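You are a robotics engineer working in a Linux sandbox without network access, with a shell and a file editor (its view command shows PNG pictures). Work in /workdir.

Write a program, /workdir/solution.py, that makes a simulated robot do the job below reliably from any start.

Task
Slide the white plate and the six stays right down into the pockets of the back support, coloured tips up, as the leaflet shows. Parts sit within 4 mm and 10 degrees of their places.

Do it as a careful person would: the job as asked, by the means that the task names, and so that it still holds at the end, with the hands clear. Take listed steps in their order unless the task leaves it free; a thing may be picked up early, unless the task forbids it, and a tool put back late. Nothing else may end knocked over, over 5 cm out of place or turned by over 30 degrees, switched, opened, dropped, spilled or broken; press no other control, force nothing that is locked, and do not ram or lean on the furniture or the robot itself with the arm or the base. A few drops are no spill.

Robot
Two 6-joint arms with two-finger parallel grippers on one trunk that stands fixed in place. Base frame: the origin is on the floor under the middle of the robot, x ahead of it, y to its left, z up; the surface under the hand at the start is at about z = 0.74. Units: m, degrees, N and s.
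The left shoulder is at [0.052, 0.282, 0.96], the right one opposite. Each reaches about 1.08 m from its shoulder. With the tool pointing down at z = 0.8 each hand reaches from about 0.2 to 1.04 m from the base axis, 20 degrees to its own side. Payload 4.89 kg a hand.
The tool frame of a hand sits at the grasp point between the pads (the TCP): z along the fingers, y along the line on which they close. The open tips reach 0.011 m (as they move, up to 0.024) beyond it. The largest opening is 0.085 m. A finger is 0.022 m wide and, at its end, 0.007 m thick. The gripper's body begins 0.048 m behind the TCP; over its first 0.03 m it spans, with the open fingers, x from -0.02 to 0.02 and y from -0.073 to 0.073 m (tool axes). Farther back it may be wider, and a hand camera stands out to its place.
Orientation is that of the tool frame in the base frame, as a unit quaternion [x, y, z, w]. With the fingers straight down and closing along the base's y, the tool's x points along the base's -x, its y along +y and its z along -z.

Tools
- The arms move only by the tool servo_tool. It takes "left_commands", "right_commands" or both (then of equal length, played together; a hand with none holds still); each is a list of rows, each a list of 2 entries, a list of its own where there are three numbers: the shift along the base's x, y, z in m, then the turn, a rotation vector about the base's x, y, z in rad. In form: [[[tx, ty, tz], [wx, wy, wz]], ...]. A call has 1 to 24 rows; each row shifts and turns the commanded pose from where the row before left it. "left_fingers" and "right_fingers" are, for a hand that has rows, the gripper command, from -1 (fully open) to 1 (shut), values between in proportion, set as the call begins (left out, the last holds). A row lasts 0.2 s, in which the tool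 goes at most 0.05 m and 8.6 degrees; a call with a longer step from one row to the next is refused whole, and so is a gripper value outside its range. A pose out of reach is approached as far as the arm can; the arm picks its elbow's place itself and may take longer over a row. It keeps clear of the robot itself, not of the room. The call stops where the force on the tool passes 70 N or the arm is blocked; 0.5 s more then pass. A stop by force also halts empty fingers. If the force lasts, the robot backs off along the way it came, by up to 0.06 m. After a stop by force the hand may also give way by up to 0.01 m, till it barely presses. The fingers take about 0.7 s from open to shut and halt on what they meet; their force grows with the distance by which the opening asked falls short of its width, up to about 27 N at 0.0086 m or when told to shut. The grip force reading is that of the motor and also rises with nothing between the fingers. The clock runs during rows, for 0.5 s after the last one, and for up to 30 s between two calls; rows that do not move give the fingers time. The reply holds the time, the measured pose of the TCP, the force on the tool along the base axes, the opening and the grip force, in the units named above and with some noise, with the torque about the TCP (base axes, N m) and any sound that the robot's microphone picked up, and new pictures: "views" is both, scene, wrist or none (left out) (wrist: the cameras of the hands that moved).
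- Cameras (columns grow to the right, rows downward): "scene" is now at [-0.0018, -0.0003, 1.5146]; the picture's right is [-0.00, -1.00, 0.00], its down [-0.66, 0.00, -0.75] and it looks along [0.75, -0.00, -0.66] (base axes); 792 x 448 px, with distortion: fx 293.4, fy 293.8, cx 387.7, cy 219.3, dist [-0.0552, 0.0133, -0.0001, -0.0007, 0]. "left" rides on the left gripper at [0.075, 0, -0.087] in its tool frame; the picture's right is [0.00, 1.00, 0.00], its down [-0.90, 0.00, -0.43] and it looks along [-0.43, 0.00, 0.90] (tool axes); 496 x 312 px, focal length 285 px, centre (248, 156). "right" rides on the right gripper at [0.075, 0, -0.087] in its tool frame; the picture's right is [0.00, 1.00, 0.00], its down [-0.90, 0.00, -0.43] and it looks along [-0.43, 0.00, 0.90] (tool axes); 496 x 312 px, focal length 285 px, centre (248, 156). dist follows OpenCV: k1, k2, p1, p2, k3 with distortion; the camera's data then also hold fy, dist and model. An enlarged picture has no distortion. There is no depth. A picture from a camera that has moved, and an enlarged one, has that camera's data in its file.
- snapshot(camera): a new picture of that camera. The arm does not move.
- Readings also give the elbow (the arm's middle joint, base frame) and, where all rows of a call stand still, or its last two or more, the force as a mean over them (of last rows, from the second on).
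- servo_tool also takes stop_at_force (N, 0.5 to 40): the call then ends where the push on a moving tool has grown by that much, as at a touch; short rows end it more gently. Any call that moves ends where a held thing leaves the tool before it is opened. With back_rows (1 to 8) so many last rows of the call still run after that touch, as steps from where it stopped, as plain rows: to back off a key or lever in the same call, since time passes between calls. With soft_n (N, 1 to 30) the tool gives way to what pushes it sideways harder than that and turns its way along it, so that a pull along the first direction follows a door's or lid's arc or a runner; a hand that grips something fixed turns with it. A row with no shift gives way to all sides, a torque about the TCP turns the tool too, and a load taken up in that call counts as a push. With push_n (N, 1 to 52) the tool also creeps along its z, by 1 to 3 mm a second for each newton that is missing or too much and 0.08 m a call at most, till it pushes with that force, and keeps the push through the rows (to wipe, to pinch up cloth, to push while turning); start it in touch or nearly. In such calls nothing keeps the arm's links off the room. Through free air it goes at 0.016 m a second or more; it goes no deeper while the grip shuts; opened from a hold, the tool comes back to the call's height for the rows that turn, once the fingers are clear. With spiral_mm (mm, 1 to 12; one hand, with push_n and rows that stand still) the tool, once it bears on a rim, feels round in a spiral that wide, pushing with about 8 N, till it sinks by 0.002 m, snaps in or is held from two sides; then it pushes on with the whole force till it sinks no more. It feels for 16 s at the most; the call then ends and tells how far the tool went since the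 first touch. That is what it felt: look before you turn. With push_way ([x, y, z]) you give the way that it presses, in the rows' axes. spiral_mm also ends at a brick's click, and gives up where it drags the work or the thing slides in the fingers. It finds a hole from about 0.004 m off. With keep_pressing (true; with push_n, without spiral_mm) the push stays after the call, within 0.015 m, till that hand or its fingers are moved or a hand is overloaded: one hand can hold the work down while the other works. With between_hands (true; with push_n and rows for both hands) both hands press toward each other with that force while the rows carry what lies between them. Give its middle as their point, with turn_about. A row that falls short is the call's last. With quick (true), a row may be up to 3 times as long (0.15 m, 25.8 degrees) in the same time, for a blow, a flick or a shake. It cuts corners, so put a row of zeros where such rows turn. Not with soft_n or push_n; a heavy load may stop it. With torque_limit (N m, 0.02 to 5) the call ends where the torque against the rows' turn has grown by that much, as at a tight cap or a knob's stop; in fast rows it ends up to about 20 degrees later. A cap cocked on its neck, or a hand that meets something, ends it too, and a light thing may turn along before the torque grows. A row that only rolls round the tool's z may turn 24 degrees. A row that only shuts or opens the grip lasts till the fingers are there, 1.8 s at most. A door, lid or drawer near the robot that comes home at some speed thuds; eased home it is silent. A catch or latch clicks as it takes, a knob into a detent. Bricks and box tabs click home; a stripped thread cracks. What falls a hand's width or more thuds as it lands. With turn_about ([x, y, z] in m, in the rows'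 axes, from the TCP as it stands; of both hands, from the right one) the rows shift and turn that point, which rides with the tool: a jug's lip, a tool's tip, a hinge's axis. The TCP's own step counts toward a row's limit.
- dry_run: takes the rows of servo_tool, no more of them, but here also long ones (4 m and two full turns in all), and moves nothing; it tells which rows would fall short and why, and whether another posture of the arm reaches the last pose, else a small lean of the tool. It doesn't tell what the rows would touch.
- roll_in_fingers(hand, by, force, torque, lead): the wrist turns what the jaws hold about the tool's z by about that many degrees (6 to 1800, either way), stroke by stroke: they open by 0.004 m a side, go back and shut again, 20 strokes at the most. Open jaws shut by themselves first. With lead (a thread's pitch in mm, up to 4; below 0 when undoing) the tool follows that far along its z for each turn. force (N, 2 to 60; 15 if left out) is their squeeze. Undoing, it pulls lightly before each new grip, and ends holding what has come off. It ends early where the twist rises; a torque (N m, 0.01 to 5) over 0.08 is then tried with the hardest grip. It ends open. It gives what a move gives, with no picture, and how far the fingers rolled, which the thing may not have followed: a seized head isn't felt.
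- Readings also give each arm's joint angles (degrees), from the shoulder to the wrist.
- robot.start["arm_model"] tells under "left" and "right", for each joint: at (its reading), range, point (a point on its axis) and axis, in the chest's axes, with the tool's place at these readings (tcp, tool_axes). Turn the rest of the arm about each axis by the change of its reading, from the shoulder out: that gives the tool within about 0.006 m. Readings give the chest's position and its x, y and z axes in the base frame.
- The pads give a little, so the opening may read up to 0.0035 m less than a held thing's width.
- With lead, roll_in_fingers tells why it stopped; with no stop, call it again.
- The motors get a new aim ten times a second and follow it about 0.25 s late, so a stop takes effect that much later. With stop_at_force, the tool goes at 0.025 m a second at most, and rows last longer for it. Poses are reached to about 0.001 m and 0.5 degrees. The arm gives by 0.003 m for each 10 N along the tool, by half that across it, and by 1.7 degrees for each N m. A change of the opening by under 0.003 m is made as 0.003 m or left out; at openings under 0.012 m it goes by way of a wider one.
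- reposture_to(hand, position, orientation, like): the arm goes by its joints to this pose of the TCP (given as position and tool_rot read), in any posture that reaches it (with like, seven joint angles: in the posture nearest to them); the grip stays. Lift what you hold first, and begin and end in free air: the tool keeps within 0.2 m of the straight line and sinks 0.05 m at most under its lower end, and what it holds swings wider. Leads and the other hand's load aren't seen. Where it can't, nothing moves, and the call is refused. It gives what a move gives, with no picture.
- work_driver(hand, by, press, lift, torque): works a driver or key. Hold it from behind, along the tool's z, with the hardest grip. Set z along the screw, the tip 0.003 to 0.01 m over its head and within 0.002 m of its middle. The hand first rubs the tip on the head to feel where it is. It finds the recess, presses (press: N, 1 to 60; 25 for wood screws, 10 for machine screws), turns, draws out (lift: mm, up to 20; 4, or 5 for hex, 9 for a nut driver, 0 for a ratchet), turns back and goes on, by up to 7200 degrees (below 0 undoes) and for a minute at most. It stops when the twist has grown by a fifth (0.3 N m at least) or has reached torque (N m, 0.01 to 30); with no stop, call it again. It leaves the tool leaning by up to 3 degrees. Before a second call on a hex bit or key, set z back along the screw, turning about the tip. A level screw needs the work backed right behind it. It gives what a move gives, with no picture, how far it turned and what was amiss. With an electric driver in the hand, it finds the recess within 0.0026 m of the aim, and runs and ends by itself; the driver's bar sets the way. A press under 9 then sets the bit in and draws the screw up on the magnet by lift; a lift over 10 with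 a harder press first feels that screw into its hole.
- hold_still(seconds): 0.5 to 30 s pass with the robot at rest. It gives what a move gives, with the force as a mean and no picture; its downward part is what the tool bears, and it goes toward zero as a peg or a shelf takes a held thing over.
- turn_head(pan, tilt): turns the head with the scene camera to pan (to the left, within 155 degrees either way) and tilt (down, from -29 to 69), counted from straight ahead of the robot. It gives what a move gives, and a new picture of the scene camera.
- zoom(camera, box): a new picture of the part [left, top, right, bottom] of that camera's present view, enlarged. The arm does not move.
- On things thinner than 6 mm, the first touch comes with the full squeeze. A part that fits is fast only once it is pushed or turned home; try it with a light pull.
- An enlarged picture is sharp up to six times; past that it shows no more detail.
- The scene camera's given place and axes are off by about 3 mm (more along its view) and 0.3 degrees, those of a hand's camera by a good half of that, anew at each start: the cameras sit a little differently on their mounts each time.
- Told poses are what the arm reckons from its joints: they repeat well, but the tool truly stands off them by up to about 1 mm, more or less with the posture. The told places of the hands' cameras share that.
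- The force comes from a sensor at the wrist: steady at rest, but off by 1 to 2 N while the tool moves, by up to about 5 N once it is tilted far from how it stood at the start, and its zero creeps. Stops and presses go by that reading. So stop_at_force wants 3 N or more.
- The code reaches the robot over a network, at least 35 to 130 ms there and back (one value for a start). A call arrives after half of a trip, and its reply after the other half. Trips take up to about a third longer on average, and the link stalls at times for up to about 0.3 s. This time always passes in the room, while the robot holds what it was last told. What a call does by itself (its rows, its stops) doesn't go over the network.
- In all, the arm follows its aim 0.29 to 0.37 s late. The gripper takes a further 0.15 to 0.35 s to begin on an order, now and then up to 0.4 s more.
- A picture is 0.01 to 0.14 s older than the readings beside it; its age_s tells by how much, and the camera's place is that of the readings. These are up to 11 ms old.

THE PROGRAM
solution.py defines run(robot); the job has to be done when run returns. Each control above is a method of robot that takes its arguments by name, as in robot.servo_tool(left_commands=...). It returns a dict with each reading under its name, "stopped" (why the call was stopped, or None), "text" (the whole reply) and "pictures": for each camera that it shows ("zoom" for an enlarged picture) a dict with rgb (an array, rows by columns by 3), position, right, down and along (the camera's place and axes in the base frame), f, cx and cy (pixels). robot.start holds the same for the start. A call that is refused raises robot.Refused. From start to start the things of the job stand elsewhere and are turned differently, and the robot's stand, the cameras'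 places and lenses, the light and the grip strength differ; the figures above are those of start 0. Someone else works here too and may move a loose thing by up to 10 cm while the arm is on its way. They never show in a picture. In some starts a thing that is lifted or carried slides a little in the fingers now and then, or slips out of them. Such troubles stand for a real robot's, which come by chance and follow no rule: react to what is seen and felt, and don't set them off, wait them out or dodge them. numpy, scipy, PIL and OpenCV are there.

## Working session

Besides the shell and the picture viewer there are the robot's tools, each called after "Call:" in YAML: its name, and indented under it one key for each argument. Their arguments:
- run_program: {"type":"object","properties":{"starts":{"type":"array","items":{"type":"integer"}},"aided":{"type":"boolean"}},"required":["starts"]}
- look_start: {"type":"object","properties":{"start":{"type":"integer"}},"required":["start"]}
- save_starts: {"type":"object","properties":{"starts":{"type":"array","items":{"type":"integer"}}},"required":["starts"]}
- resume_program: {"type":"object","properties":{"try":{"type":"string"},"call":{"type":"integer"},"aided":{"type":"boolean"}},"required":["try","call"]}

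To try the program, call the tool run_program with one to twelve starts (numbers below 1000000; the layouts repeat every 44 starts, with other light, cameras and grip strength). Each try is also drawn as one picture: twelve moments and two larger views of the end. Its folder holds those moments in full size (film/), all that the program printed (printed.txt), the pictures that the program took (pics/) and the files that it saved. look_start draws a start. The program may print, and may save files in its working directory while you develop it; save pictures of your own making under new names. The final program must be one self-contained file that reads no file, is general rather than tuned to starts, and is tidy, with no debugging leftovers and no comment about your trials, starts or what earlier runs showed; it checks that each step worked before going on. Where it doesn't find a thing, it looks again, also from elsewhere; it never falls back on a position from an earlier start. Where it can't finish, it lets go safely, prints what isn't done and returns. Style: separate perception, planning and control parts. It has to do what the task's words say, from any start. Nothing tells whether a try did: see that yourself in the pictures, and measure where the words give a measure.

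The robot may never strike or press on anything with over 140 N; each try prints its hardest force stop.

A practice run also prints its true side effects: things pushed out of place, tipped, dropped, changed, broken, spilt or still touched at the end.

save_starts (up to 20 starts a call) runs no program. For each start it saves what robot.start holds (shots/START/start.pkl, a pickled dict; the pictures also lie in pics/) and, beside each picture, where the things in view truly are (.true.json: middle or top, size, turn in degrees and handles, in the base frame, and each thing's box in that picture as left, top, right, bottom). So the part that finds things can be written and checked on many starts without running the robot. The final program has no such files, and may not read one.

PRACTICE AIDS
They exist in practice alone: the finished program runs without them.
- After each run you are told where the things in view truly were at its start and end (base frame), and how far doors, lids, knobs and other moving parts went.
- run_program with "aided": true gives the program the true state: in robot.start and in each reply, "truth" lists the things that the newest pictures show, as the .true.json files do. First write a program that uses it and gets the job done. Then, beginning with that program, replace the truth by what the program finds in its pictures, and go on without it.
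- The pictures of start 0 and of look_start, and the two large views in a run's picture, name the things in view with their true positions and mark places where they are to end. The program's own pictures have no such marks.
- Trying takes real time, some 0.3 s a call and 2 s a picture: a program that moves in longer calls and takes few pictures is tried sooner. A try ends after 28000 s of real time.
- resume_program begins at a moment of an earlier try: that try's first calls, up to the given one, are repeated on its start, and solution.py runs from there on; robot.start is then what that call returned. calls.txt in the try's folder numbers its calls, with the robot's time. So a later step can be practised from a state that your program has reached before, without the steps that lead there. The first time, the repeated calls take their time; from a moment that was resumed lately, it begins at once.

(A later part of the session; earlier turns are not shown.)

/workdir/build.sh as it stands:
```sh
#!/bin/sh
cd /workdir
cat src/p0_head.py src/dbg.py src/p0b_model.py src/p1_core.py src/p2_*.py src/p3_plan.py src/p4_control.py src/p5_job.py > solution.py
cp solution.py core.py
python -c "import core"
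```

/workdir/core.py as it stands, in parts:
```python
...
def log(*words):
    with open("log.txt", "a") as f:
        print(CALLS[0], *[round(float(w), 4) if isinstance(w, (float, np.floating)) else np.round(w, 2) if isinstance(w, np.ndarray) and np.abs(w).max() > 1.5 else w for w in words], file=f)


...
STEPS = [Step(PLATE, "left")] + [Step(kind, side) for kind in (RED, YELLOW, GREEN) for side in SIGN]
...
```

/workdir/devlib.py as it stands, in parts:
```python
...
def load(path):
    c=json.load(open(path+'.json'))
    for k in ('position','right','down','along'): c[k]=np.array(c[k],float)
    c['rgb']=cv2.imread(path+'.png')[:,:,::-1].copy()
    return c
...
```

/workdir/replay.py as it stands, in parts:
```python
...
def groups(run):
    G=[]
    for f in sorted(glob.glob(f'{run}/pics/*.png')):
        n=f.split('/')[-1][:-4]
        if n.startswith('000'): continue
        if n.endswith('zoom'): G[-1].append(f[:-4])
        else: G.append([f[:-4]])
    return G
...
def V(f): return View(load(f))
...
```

```bash
cd /workdir && cat src/p2_find.py; cat dev_drop.py replay.py devlib.py tile.py summ.py; ls runs | tail -40
```

```text
# ======================================================================================
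# Perception: the support, the racks and the parts
# ======================================================================================

ANY_CHANGE, BRIGHTER, BLUER = (0, 0, 0), (0, 0, 1), (-1, 0, 1)
CAP_MIX = {"white": ANY_CHANGE, "red": (1, -1, 0), "yellow": (0.2, 0.8, -1), "green": (-1, 1, 0)}
HUES = {"red": (-14, 13, 0.45), "yellow": (42, 62, 0.55), "green": (105, 170, 0.3),
        "wood": (20, 41, 0.2), "blue": (205, 255, 0.38)}     # hue from, hue to, least saturation


def colour_masks(view):
    """Masks of the named colours, judged against the picture's own white."""
    smooth = cv2.GaussianBlur(view.rgb, (0, 0), 0.8)
    pixels = smooth.reshape(-1, 3)[::7]
    pale = pixels.min(1)
    white = np.median(pixels[pale >= np.percentile(pale, 75)], axis=0)
    hue, saturation, value = cv2.split(cv2.cvtColor((smooth / white).astype(np.float32), cv2.COLOR_RGB2HSV))
    hue = (hue + 60) % 360 - 60
    return {name: ((hue > low) & (hue < high) & (saturation > least) & (value > 0.07)).astype(np.float32)
            for name, (low, high, least) in HUES.items()}


def blobs(view, mask, z):
    """The mask's patches as (place at height z, area in square metres, pixel)."""
    _, _, stats, centres = cv2.connectedComponentsWithStats(mask.astype(np.uint8))
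    places = view.on_level(centres[1:] + 0.5, z)
    areas = stats[1:, cv2.CC_STAT_AREA] * (view.depth(places) / view.focal[0]) ** 2
    return [(place, area, pixel + 0.5) for place, area, pixel in zip(places, areas, centres[1:])
            if 0.2 < place[0] < 1.25 and abs(place[1]) < 0.8]


def rounded_outline(eye, centre, half, radius, axis, places, half_length, mix):
    """Pieces of the two outline edges along one axis of a rounded box, as seen from the eye."""
    along, rows = np.eye(3)[axis], []
    for place, side in product(places, (-1, 1)):
        middle = point = centre + place * along
        for _ in range(2):
            outward = side * unit(np.cross(along, point - eye))
            point = middle + np.sign(outward) * (np.array(half) - radius) + radius * outward
        rows.append((point, half_length * along, -outward, mix))
    return rows


def cap_edges(kind, eye, sides=True):
    half, mix = (CAP_HALF_THICKNESS, kind.half_width, CAP_HEIGHT / 2), CAP_MIX[kind.colour]
    span = kind.half_width - 3 * MM
    rows = rounded_outline(eye, kind.cap, half, 3 * MM, 1, span * np.array([-0.75, -0.25, 0.25, 0.75]), span / 4, mix)
    if sides:
        rows += rounded_outline(eye, kind.cap, half, 3 * MM, 2, np.array([-4.5, 0, 4.5]) * MM, 2 * MM, mix)
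    return Edges.of(rows)


def ridge_edges(kind):
    """Where a cap's shaded near face rounds off into its lit top."""
    span = kind.half_width - 3 * MM
    return Edges.of([((-3.7 * MM, y, -1.8 * MM), span / 4 * Y, UP, (0.3, 0.4, 0.3))
                     for y in span * np.array([-0.75, -0.25, 0.25, 0.75])])


def blade_edges(kind, eye, depths):
    """The blade's two long edges, at these distances below the part's top."""
    half = (BLADE_HALF_THICKNESS, kind.half_width - MM, kind.length / 2)
    places = kind.length / 2 - np.asarray(depths)
    return Edges.of(rounded_outline(eye, kind.tip / 2, half, 0.7 * MM, 2, places, 2 * MM, ANY_CHANGE))


def tip_edges(kind, eye, mix):
    half = (BLADE_HALF_THICKNESS, kind.half_width - MM, kind.length / 2)
    span = kind.half_width - 4.5 * MM
    places = span * np.array([-0.75, -0.25, 0.25, 0.75])
    edges = Edges.of(rounded_outline(eye, kind.tip / 2, half, 0.7 * MM, 1, places, span / 4, mix))
    return edges.only(edges.middle[:, 2] < -kind.length / 2)


def mouth_edges(kind, filled):
    """A pocket's black binding and, unless a part fills it, the rim of its opening."""
    inner, rim, rows = kind.half_width - 0.17 * MM, -0.23 * MM, []
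    for side in (-1, 1):
        for y in side * np.arange(4.2 * MM, inner - 3 * MM, 8 * MM):
            rows += [((-4.72 * MM, y, 0), 3 * MM * Y, X, BLUER), ((-5.15 * MM, y, -7.06 * MM), 3 * MM * Y, -UP, BLUER)]
            if not filled:
                rows += [((way * 2.83 * MM, y, rim), 3 * MM * Y, way * X, BRIGHTER) for way in (-1, 1)]
        for x in (-1.2 * MM, 1.2 * MM):
            rows.append(((x, side * (inner + 2.84 * MM), rim), 1.2 * MM * X, -side * Y, BRIGHTER))
            if not filled:
                rows.append(((x, side * inner, rim), 1.2 * MM * X, side * Y, BRIGHTER))
    return Edges.of(rows)


def support_edges(support, eye, filled, held=None):
    """The edges of the pockets that face the eye, less those behind a held (kind, pose)."""
    local, here = support.inverse().apply(eye), Pose.level([0, 0, 0])
    facing = [step for step in STEPS if unit(step.mouth(here).inverse().apply(local))[0] < -0.08]
    edges = Edges.join([mouth_edges(step.kind, step in filled).placed(step.mouth(here)) for step in facing])
    if held is None:
        return edges
    kind, to_part = held[0], held[1].inverse()
    start, points = to_part.apply(eye), (to_part @ support).apply(edges.middle)
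    crossing = start + (points - start) * ((start[0] + BLADE_HALF_THICKNESS) / (start[0] - points[:, :1]))
    hidden = (np.abs(crossing[:, 1]) < kind.half_width + 0.2 * MM) & (crossing[:, 2] > -kind.length - 2 * MM)
    return edges.only(~hidden)


def base_plate_edges():
    """The near part of the dark base plate's outline and the white label, for a first search."""
    top, darker = TABLE_Z + 0.012 - MOUTH_Z, (-1, 0, 0)
    rows = []
    for side in (-1, 1):
        rows += [((0.012, side * y, top - 0.012), 0.01 * Y, X, darker) for y in np.linspace(0.06, 0.155, 6)]
        rows += [((x, side * 0.165, top), 0.005 * X, -side * Y, darker) for x in np.linspace(0.02, 0.09, 6)]
        rows += [((-0.005, y, -0.1385 + side * 0.006), 0.004 * Y, -side * UP, (1, 0, 0)) for y in (-0.012, 0, 0.012)]
        rows += [((-0.005, side * 0.02, z), 0.002 * UP, -side * Y, (1, 0, 0)) for z in (-0.141, -0.136)]
    return Edges.of(rows)


def spot_support(view):
    """A rough pose of the support from its blue belt and its base plate, or None."""
    belt = cv2.morphologyEx(colour_masks(view)["blue"], cv2.MORPH_CLOSE, np.ones((7, 7)))
    patches = [(area, place) for place, area, _ in blobs(view, belt, MOUTH_Z - 0.09)
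               if 0.01 < area < 0.06 and place[0] < 1.0 and abs(place[1]) < 0.45]
    if not patches:
        return None
    place = max(patches, key=lambda patch: patch[0])[1]
    guess = Pose.level([place[0] - 0.015, place[1], MOUTH_Z])
    grid = pose_grid(x=(0.04, 0.004), y=(0.04, 0.004), yaw=(30 * DEG, 1.5 * DEG))
    return best_placement(view, base_plate_edges(), guess, grid, 3 * MM)


def measure_support(view, guess, filled, search):
    """The support's pose from its pockets, looked for `search` metres around the guess, or None."""
    edges = support_edges(guess, view.origin, filled)
    grid = pose_grid(x=(search, 1.2 * MM), y=(search, 1.2 * MM), z=(4 * MM, 4 * MM), yaw=(2.1 * DEG, 0.7 * DEG))
    guess = best_placement(view, edges, guess, grid, 0.9 * MM)
    spread = [3 * MM, 3 * MM, 3 * MM, 0.05 * DEG, 0.05 * DEG, 1 * DEG]
    changes, (agree,) = fit_edges([view], lambda trial, _: edges.placed(guess.nudged(trial)), spread,
                                  [1.6 * MM, 1.0 * MM, 0.6 * MM, 0.6 * MM])
    log("support", changes[:3] / MM, changes[3:] / DEG, agree.sum(), len(agree))
    return Pose.level(guess.nudged(changes).at, guess.nudged(changes).yaw) if agree.mean() > 0.65 else None


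def find_rack(view, side, standing, support):
    """The pose of this side's rack, from the caps that stand in it and its wood, or None."""
    masks = colour_masks(view)
    stays = [step for step in standing if step.kind is not PLATE]
    here = Pose.level([0, 0, RACK_Z])
    caps = np.array([step.in_rack(here).apply(step.kind.cap) for step in stays])
    length, width = RACK_HALF_LENGTH[side] - 4 * MM, RACK_HALF_WIDTH - 4 * MM
    rim = [(x, y) for x in np.linspace(-length, length, 9) for y in (-width, width)]
    rim += [(x, y) for x in (-length, length) for y in (-width / 2, width / 2)]
    block = np.array([(x, y, z) for x, y in rim for z in (RACK_Z, TABLE_Z + 0.012)])
    wood = cv2.GaussianBlur(masks["wood"], (0, 0), 1.0)
    yaws = np.arange(-180, 180, 1.5) * DEG
    turns = Rotation.from_rotvec(yaws[:, None] * UP).as_matrix()
    seen = [[place for place, area, _ in blobs(view, masks[step.kind.colour], cap[2])
             if 0.7e-4 < area < 8e-4 and SIGN[side] * (place[1] - support.at[1]) > 0]
            for step, cap in zip(stays, caps)]
    best, best_score = None, 0.0
    for cap, places in zip(caps, seen):
        for place in places:
            origins = place - turns @ cap
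            pixels = view.project(block @ turns.transpose(0, 2, 1) + origins[:, None])
            cover = (view.sample(pixels, wood) * view.holds(pixels)).mean(1)
            score = cover + 0.03 * np.cos(yaws)
            for other, others in zip(caps, seen):
                if others:
                    miss = np.linalg.norm((turns @ other + origins)[:, None] - np.array(others), axis=2).min(1)
                    score += 0.2 * np.exp(-(miss / 0.008) ** 2)
            pick = np.argmax(score * (cover > 0.55))
            if cover[pick] > 0.55 and score[pick] > best_score:
                best, best_score = Pose.level(origins[pick] + RACK_Z * UP, yaws[pick]), score[pick]
    log("rack", side, best_score, None if best is None else (best.at, best.yaw / DEG))
    return best


def has_colour(view, kind, part):
    """Whether the cap of the part at this pose shows the colour of its kind."""
    patch = np.array([kind.cap + [0, y, z] for y in (-0.004, 0, 0.004) for z in (-0.003, 0.003)])
    red, green, blue = np.median(view.sample(view.project(part.apply(patch))), axis=0)
    return {"white": min(red, green, blue) > 0.62 * max(red, green, blue) > 30,
            "red": red > 1.6 * max(green, blue),
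            "yellow": min(red, green) > 1.8 * blue and green > 0.66 * red,
            "green": green > 1.15 * red and green > 1.1 * blue}[kind.colour]


def at_height(view, pose, z):
    """The pose slid along its line of sight to a known height, which is surer than its seen size."""
    return Pose(view.on_level(view.project(pose.at), z), pose.axes)


def measure_upright(view, kind, guess, search, blade=0.06):
    """The pose of an upright part whose cap and `blade` metres below it show, or None."""
    eye = guess.inverse().apply(view.origin)
    edges = cap_edges(kind, eye)
    if blade:
        edges = Edges.join([edges, blade_edges(kind, eye, CAP_HEIGHT + np.linspace(0.008, blade, 6))])
    grid = pose_grid(x=(search, MM), y=(search, MM), yaw=(4 * DEG, 4 * DEG))
    guess = best_placement(view, Edges.join([edges, ridge_edges(kind)]), guess, grid, 0.7 * MM)
    spread = [4 * MM, 3 * MM, 4 * MM, 0.4 * DEG, 0.3 * DEG, 4 * DEG]
    changes, (agree,) = fit_edges([view], lambda trial, _: edges.placed(guess.nudged(trial)), spread,
                                  [1.5 * MM, 1.0 * MM, 0.6 * MM])
    part = guess.nudged(changes)
    log("upright", part.at, Rotation.from_matrix(part.axes).as_euler("xyz", degrees=True), agree.mean(), has_colour(view, kind, part))
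    return part if agree.mean() > 0.55 and has_colour(view, kind, part) else None


def measure_held(views, kind, guess, search):
    """The pose of the part in the fingers from close views of its tip, its cap and all of it, or None.

    It may have slid along its length or swung between the pads since the guess was made."""
    centre = Pose.level(kind.cap)

    def outline(pose):
        eye = pose.inverse().apply(views[0].origin)
        depths = kind.length - 0.006 - (kind.length - 0.055) * np.linspace(0, 1, 12) ** 1.7
        cap = cap_edges(kind, eye, sides=False)
        if kind is PLATE:       # white against any background: only the seam with the blade is sure
            cap = cap.only(cap.middle[:, 2] < kind.cap[2])
        groups = tip_edges(kind, eye, (1, 0, 0)), cap, blade_edges(kind, eye, depths)
        return [edges.placed(centre.inverse()) for edges in groups]

    middle = guess @ centre
    if search:
        tip, cap, blade = outline(guess)
        grid = pose_grid(y=(2 * MM, MM), z=(16 * MM, MM), roll=(DEG, DEG / 3), pitch=(search, DEG / 4))
        middle = best_placement(views[-1], Edges.join([tip, tip, tip, cap, blade]), middle, grid, 0.6 * MM)
    tip, cap, blade = outline(middle @ centre.inverse())
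    spread = [0.05 * MM, 2 * MM, 3 * MM, 1 * DEG, 1.5 * DEG, 1 * DEG, 0.3 * MM]
    changes, agree = fit_edges(
        views, lambda trial, _: Edges.join([tip, cap, blade.widened(trial[6])]).placed(middle.nudged(trial)),
        spread, [2.5 * MM, 1.5 * MM, 0.8 * MM, 0.5 * MM])
    tips, caps = len(tip.middle), len(cap.middle)
    shares = agree[0][:tips].mean(), agree[1][tips:tips + caps].mean(), agree[2][tips + caps:].mean()
    log("held", changes[:3] / MM, changes[3:6] / DEG, changes[6] / MM, np.array(shares))
    seen = min(shares[0], shares[2]) >= 0.5 and (kind is PLATE or shares[1] >= 0.5)
    return middle.nudged(changes) @ centre.inverse() if seen else None


def measure_mouth(view, support, filled, held, search):
    """The support's pose, shifted on its level to suit a close view of the pocket under a held part, or None."""
    edges = support_edges(support, view.origin, filled, held)
    edges = edges.only(view.holds(view.project(support.apply(edges.middle)), 25))
    grid = pose_grid(x=(search, 0.4 * MM), y=(search, 0.4 * MM))
    support = best_placement(view, edges, support, grid, 0.35 * MM)
    spread = [2 * MM, 2 * MM, 0.05 * MM, 0.02 * DEG, 0.02 * DEG, 0.2 * DEG]
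    changes, (agree,) = fit_edges([view], lambda trial, _: edges.placed(support.nudged(trial)), spread,
                                  [0.8 * MM, 0.5 * MM])
    log("mouth", changes[:3] / MM, changes[3:] / DEG, agree.sum(), len(agree))
    return support.nudged(changes) if agree.sum() >= max(6, 0.5 * len(agree)) else None




def run(robot):
    import json
    robot = Counted(robot)
    job = Job(robot)
    rng = np.random.default_rng(int(abs(robot.start["left_position"][0]) * 1e4 + abs(robot.start["right_position"][1]) * 1e5))
    for hand in job.hands.values():
        hand.park()
    job.find_support()
    for hand in job.hands.values():
        job.calibrate(hand)
        hand.park()
    out = []
    for step in STEPS:
        hand = job.hands[step.side]
        real = hand.move
        goals = []
        def move(*g, pace=0.04):
            if hand.load is not None and pace == 0.03:
                goals.extend(g)
            else:
                real(*g, pace=pace)
        hand.move = move
        try:
            job.fetch(step, hand)
            goals += [part @ hand.load.inverse() for part in carry_route(step, hand.support)]
            goals.append(over_mouth(step.kind, step.mouth(hand.support), 0.015) @ hand.load.inverse())
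            rows, here = [], hand.pose
            for goal in goals:
                shift, spin = goal.at - here.at, turn_between(here, goal)
                count = int(max(np.linalg.norm(shift) / 0.03, np.linalg.norm(spin) / (7 * DEG))) + 1
                rows += [[(shift / count).tolist(), (spin / count).tolist()]] * count
                here = goal
            k = int(rng.integers(0, len(rows) - 1))
            if k: hand._servo(rows[:k])
            hand._servo((rows[k:] + [STILL] * 4)[:4], **{f"{step.side}_fingers": -1.0})
            log("NOTE drop", str(step), k, len(rows), hand.pose.at)
        except Setback as e:
            log("FAILED", e)
        hand.move = real
        hand.load = None
        hand.open_to(FULL_GAP)
        hand.move(hand.pose.shifted(max(0, 1.17 - hand.pose.at[2]) * UP))
        sg, ys = SIGN[step.side], job.support.at[1]
        truth = {}
        for at, lean in (((0.72, ys + sg * 0.2, 1.16), -10), ((0.55, ys + sg * 0.35, 1.16), 0), ((0.5, ys + sg * 0.08, 1.16), -5)):
            hand.move(tool_pose(at, 0, lean * DEG))
            r = robot.snapshot(camera=step.side)
            out.append((str(step), r.get("truth")))
        hand.park()
        job.done.append(step)
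    job.overview()
    json.dump(out, open("truth.json", "w"))
from core import *
import core,glob,json,re
from devlib import load
from partfit import draw
L=[];core.log=lambda *a:L.append(a)
def groups(run):
    G=[]
    for f in sorted(glob.glob(f'{run}/pics/*.png')):
        n=f.split('/')[-1][:-4]
        if n.startswith('000'): continue
        if n.endswith('zoom'): G[-1].append(f[:-4])
        else: G.append([f[:-4]])
    return G
def episodes(run):
    G=groups(run);E=[]
    for g in G[2:]:
        if g[0].endswith('scene'): E.append(dict(over=g,rack=[],hover=[]))
        elif len(g)==2: E[-1]['rack'].append(g)
        else: E[-1]['hover'].append(g)
    return G[:2],[e for e in E if e['hover']]
def V(f): return View(load(f))
def true_support(s):
    ys={0:0,1:.05,2:-.05,3:.15,4:0,5:-.05,6:.1,7:.1,8:.05,9:-.05,10:0,11:-.05,12:.1}
    return Pose.level([0.71 if s in(4,10) else 0.66,ys[s],MOUTH_Z])
import numpy as np, cv2, json
from scipy.spatial.transform import Rotation as Rot
def load(path):
    c=json.load(open(path+'.json'))
    for k in ('position','right','down','along'): c[k]=np.array(c[k],float)
    c['rgb']=cv2.imread(path+'.png')[:,:,::-1].copy()
    return c
def axes(c):
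    R=np.array([c['right'],c['down'],c['along']]); u,s,v=np.linalg.svd(R); return u@v
def proj(c,P):
    q=(np.asarray(P)-c['position'])@axes(c).T
    return np.stack([c['f']*q[...,0]/q[...,2]+c['cx'],c['f']*q[...,1]/q[...,2]+c['cy']],-1)
def ray(c,uv):
    uv=np.asarray(uv,float)
    d=np.stack([(uv[...,0]-c['cx'])/c['f'],(uv[...,1]-c['cy'])/c['f'],np.ones(uv.shape[:-1])],-1)@axes(c)
    return d/np.linalg.norm(d,axis=-1,keepdims=True)
def onz(c,uv,z):
    d=ray(c,uv); return c['position']+d*((z-c['position'][2])/d[...,2])[...,None]
def tri(obs):
    A=np.zeros((3,3));b=np.zeros(3)
    for c,uv in obs:
        d=ray(c,uv);M=np.eye(3)-np.outer(d,d);A+=M;b+=M@c['position']
    return np.linalg.solve(A,b)
import sys,cv2,numpy as np
out=sys.argv[1];cols=int(sys.argv[2]);w=int(sys.argv[3]);g=float(sys.argv[4])
ims=[]
for f in sys.argv[5:]:
    im=cv2.imread(f)
    im=(255*(im/255.)**g).astype(np.uint8);sc=w/im.shape[1]
    im=cv2.resize(im,(w,round(im.shape[0]*sc)),interpolation=cv2.INTER_CUBIC if sc>1 else cv2.INTER_AREA)
    cv2.putText(im,f.split('/')[-1][:-4],(3,14),0,0.5,(0,0,255),1)
    ims.append(im)
H=max(i.shape[0] for i in ims);W=max(i.shape[1] for i in ims)
ims=[cv2.copyMakeBorder(i,0,H-i.shape[0],0,W-i.shape[1],0) for i in ims]
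while len(ims)%cols: ims.append(np.zeros_like(ims[0]))
cv2.imwrite(out,np.vstack([np.hstack(ims[i:i+cols]) for i in range(0,len(ims),cols)]))
import sys,re,glob,numpy as np
def nums(l): return [float(x) for x in re.findall(r'-?\d+\.?\d*(?:e-?\d+)?',l)]
for f in sorted(glob.glob(f'runs/{sys.argv[1]}_*/log.txt'),key=lambda f:int(re.search(r'start(\d+)',f).group(1))):
    print(f.split('/')[1],end=': ');k=0
    for l in open(f):
        w=l.split();n=nums(l)
        if w[1]=='=====': print('|',w[2][0]+w[3][0],end=' ');k=0
        if w[1]=='tip':
            k+=1
            if k>2: print('+',end='')
        if w[1]=='SLID': print(f'slid{n[3]:.1f}@{k}',end=' ')
        if w[1]=='RIM': print(f'RIM{n[1]:.1f},{n[2]:.1f}',end=' ')
        if w[1] in('FAILED','TEXT','NOTE'): print('<'+l.strip()[:150]+'>',end=' ')
        if w[1]=='stopped' and 'changed by as much' not in l: print('<'+l.strip()[:150]+'>',end=' ')
        if w[1]=='down' and np.linalg.norm(n[1:])>3: print(f'F{np.linalg.norm(n[1:]):.0f}',end=' ')
        if w[1]=='press' and abs(n[1])>1.2: print('P',n[1],end=' ')
        if w[1]=='support' and n[-2]<0.85*n[-1]: print(f'sup{n[-2]:.0f}/{n[-1]:.0f}',end=' ')
        if w[1]=='mouth' and n[-2]<0.8*n[-1]: print(f'mouth{n[-2]:.0f}/{n[-1]:.0f}',end=' ')
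        if w[1]=='held' and min(n[-3:])<0.7: print(f'held{n[-3:]}',end=' ')
        if w[1]=='upright' and (n[-1]<0.75 or w[-1]!='True'): print(f'up{n[-1]}{w[-1]}',end=' ')
    print()
012_start18
012_start2
012_start4
012_start5
012_start6
012_start8
012_start9
013_start0
014_start1
014_start10
014_start11
014_start12
014_start2
014_start3
014_start4
014_start5
014_start6
014_start7
014_start8
014_start9
015_start11
015_start13
015_start14
015_start15
015_start16
015_start17
015_start18
015_start19
015_start46
015_start47
015_start7
015_start8
016_start0
016_start1
016_start12
016_start15
016_start4
016_start5
016_start6
016_start8
```

```bash
cd /workdir && ls runs/016_start0 runs/016_start0/pics | head -100; ls runs/015_start13 runs/015_start13/film; python - <<'E'
import json
t=json.load(open('/workdir/runs/016_start0/truth.json'))
print(len(t)); print(t[0])
E
```

```text
runs/016_start0:
calls.txt
film
film.png
log.txt
pics
printed.txt
solution.py
truth.json

runs/016_start0/pics:
000_left.json
000_left.png
000_right.json
000_right.png
000_scene.json
000_scene.png
003_scene.json
003_scene.png
004_zoom.json
004_zoom.png
005_scene.json
005_scene.png
006_zoom.json
006_zoom.png
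008_left.json
008_left.png
009_zoom.json
009_zoom.png
013_right.json
013_right.png
014_zoom.json
014_zoom.png
017_scene.json
017_scene.png
018_zoom.json
018_zoom.png
022_left.json
022_left.png
023_zoom.json
023_zoom.png
025_left.json
025_left.png
026_zoom.json
026_zoom.png
028_left.json
028_left.png
029_zoom.json
029_zoom.png
040_left.json
040_left.png
042_left.json
042_left.png
044_left.json
044_left.png
047_scene.json
047_scene.png
048_zoom.json
048_zoom.png
052_left.json
052_left.png
053_zoom.json
053_zoom.png
055_left.json
055_left.png
056_zoom.json
056_zoom.png
058_left.json
058_left.png
059_zoom.json
059_zoom.png
069_left.json
069_left.png
072_left.json
072_left.png
074_left.json
074_left.png
077_scene.json
077_scene.png
078_zoom.json
078_zoom.png
082_right.json
082_right.png
083_zoom.json
083_zoom.png
085_right.json
085_right.png
086_zoom.json
086_zoom.png
088_right.json
088_right.png
089_zoom.json
089_zoom.png
099_right.json
099_right.png
102_right.json
102_right.png
104_right.json
104_right.png
106_scene.json
runs/015_start13:
calls.txt
film
film.png
log.txt
pics
printed.txt
solution.py

runs/015_start13/film:
00_0s.png
01_5s.png
02_6s.png
03_12s.png
04_21s.png
05_21s.png
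06_21s.png
07_27s.png
08_34s.png
09_42s.png
10_42s.png
11_42s.png
21
['white plate', [{'name': 'lumbar plate', 'centre': [0.561, 0.363, 0.743], 'size': [0.05, 0.008, 0.202], 'yaw': -166.0, 'tilt': 89, 'foot_top_z': [0.738, 0.748]}, {'name': 'red tipped stay', 'centre': [0.772, 0.313, 0.842], 'size': [0.018, 0.008, 0.188], 'yaw': -109.0, 'tilt': 2, 'foot_top_z': [0.748, 0.936]}, {'name': 'red tipped stay', 'centre': [0.79, -0.307, 0.842], 'size': [0.018, 0.008, 0.188], 'yaw': -119.0, 'tilt': 2, 'foot_top_z': [0.748, 0.936]}, {'name': 'yellow tipped stay', 'centre': [0.724, 0.329, 0.829], 'size': [0.018, 0.008, 0.162], 'yaw': -109.0, 'tilt': 2, 'foot_top_z': [0.748, 0.91]}, {'name': 'yellow tipped stay', 'centre': [0.745, -0.282, 0.829], 'size': [0.018, 0.008, 0.162], 'yaw': -119.0, 'tilt': 2, 'foot_top_z': [0.748, 0.91]}, {'name': 'green tipped stay', 'centre': [0.7, -0.256, 0.815], 'size': [0.018, 0.008, 0.135], 'yaw': -119.0, 'tilt': 2, 'foot_top_z': [0.748, 0.883]}, {'name': 'green tipped stay', 'centre': [0.823, 0.296, 0.815], 'size': [0.018, 0.008, 0.135], 'yaw': -109.0, 'tilt': 2, 'foot_top_z': [0.748, 0.883]}, {'name': 'long stay holder', 'centre': [0.8, 0.304, 0.762], 'size': [0.08, 0.224, 0.045], 'yaw': -109.0, 'tilt': 0, 'foot_top_z': [0.74, 0.785]}]]
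```

View /workdir/start0/pics/000_scene.png

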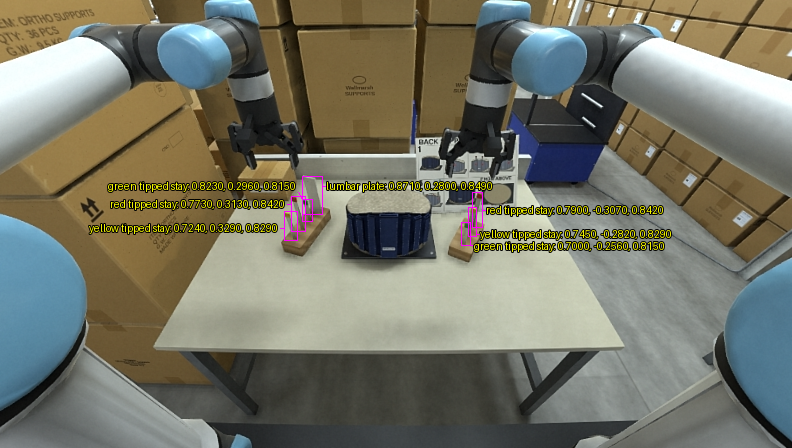

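```bash
cd /workdir && python tile.py v/a.png 2 792 1 $(for s in 0 1 4 5 6 8 12 15; do ls runs/016_start$s/pics/*zoom.png | tail -1; done) && python tile.py v/b.png 2 792 1 $(for s in 13 47; do ls runs/015_start$s/pics/*zoom.png | tail -1; ls runs/015_start$s/pics/*left.png | tail -1; done)
```

```text
(no output)
```

View /workdir/v/a.png

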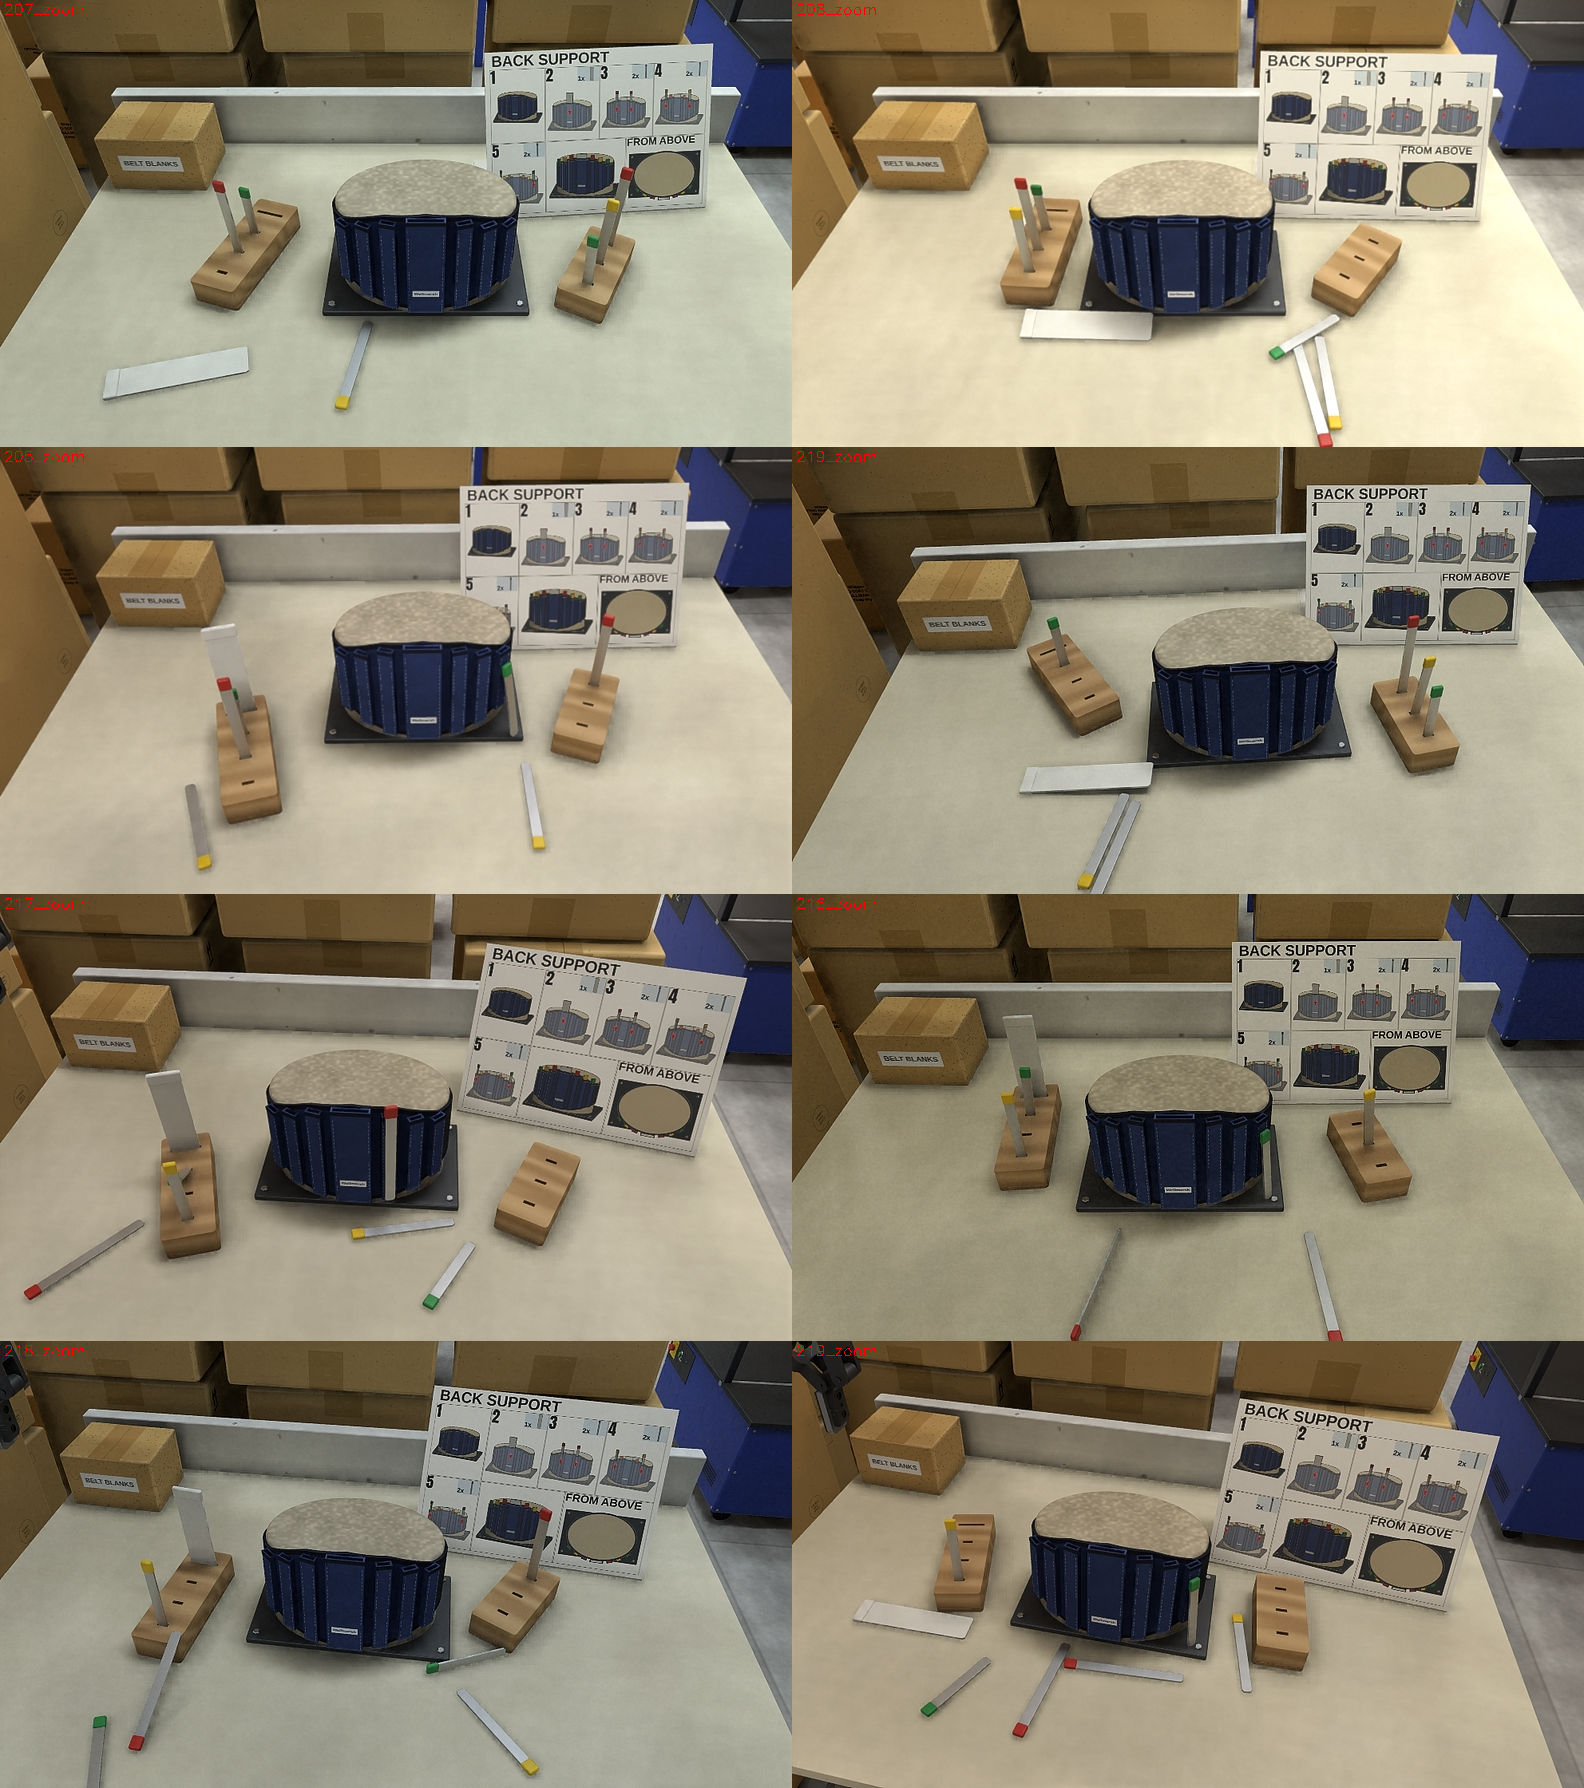

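View /workdir/v/b.png

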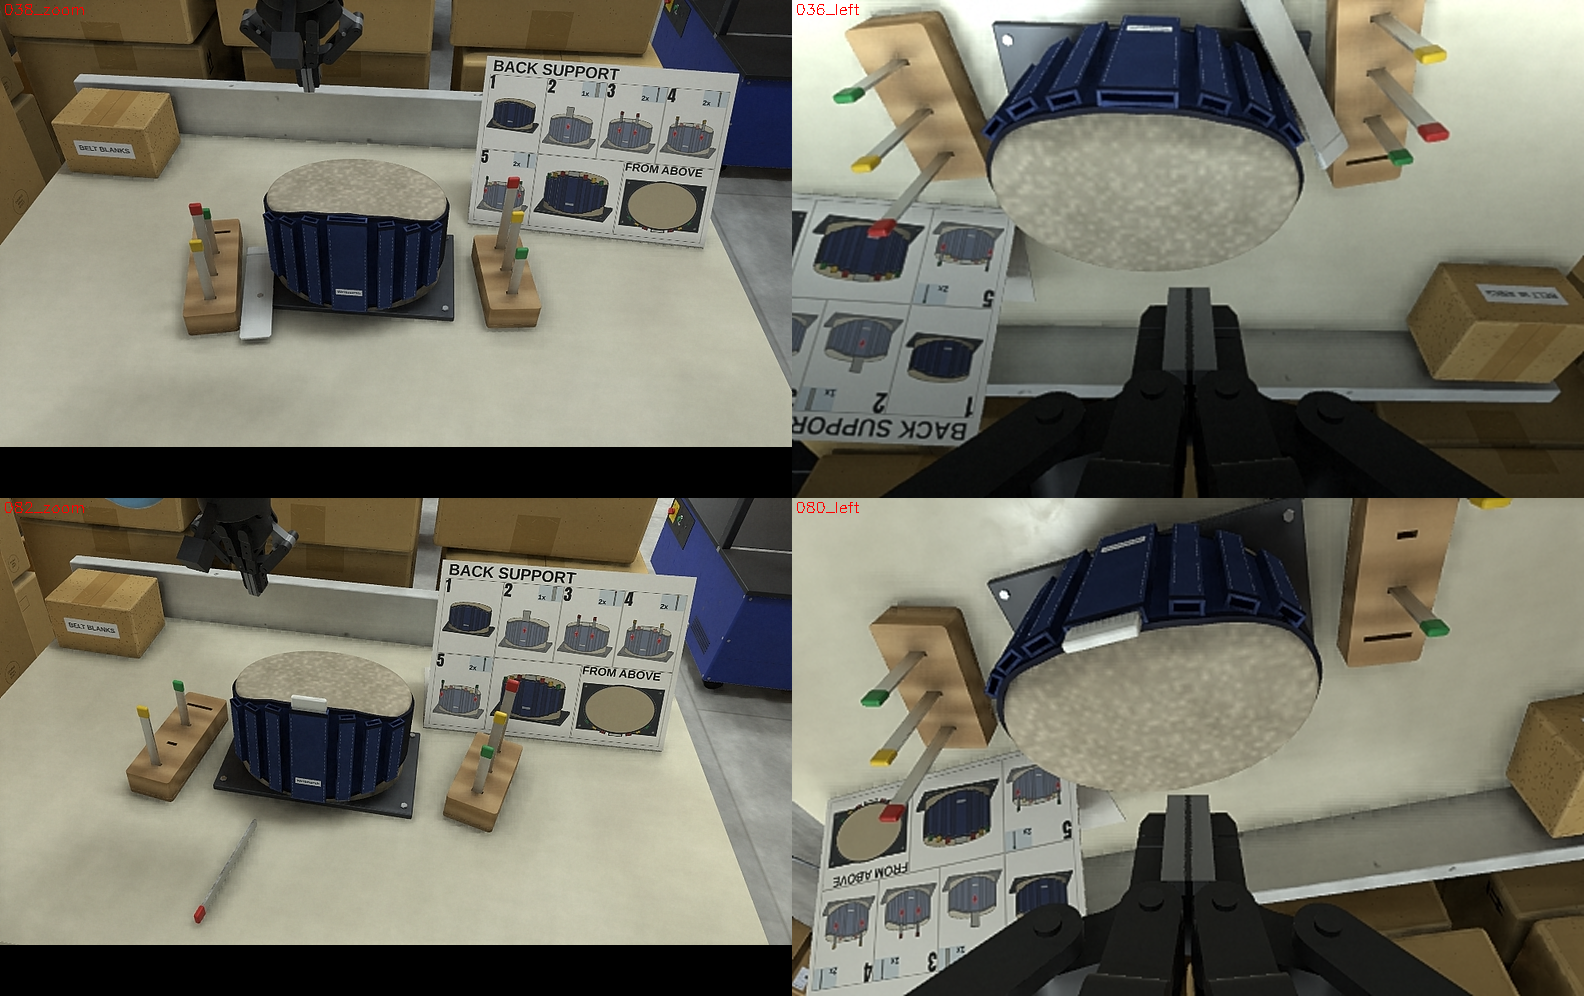

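```bash
cd /workdir && ./build.sh && cat > t_diff.py <<'E'
from replay import *
def cases(runs=None):
    out=[]
    for run in runs or sorted(glob.glob('runs/016_*')):
        G=groups(run)
        T=json.load(open(run+'/truth.json'))
        sc=[i for i,g in enumerate(G) if g[0].endswith('scene')][2:]
        for k,(a,b) in enumerate(zip(sc,sc[1:])):
            hv=[g[0] for g in G[a+1:b] if len(g)==1]
            out.append(dict(run=run,step=STEPS[k],before=G[a],after=G[b],hand=hv[-3:],truth=[t[1] for t in T[3*k:3*k+3]]))
    return out
if __name__=='__main__':
    C=cases()
    tiles=[]
    for c in [C[i] for i in (0,3,7,9,14,17,20,22,29,35,43,45,49,50,54,55)]:
        a,b=V(c['before'][0]),V(c['after'][0])
        r=np.log(cv2.GaussianBlur(b.rgb,(0,0),.8)+20)-np.log(cv2.GaussianBlur(a.rgb,(0,0),.8)+20)
        r-=np.median(r.reshape(-1,3),0)
        d=np.abs(r).max(2)[140:360,180:600]
        tiles.append(np.clip(d*255/0.15,0,255).astype(np.uint8))
    cv2.imwrite('v/a.png',np.vstack([np.hstack(tiles[i:i+4]) for i in range(0,16,4)]))
E
python t_diff.py
```

```text
(no output)
```

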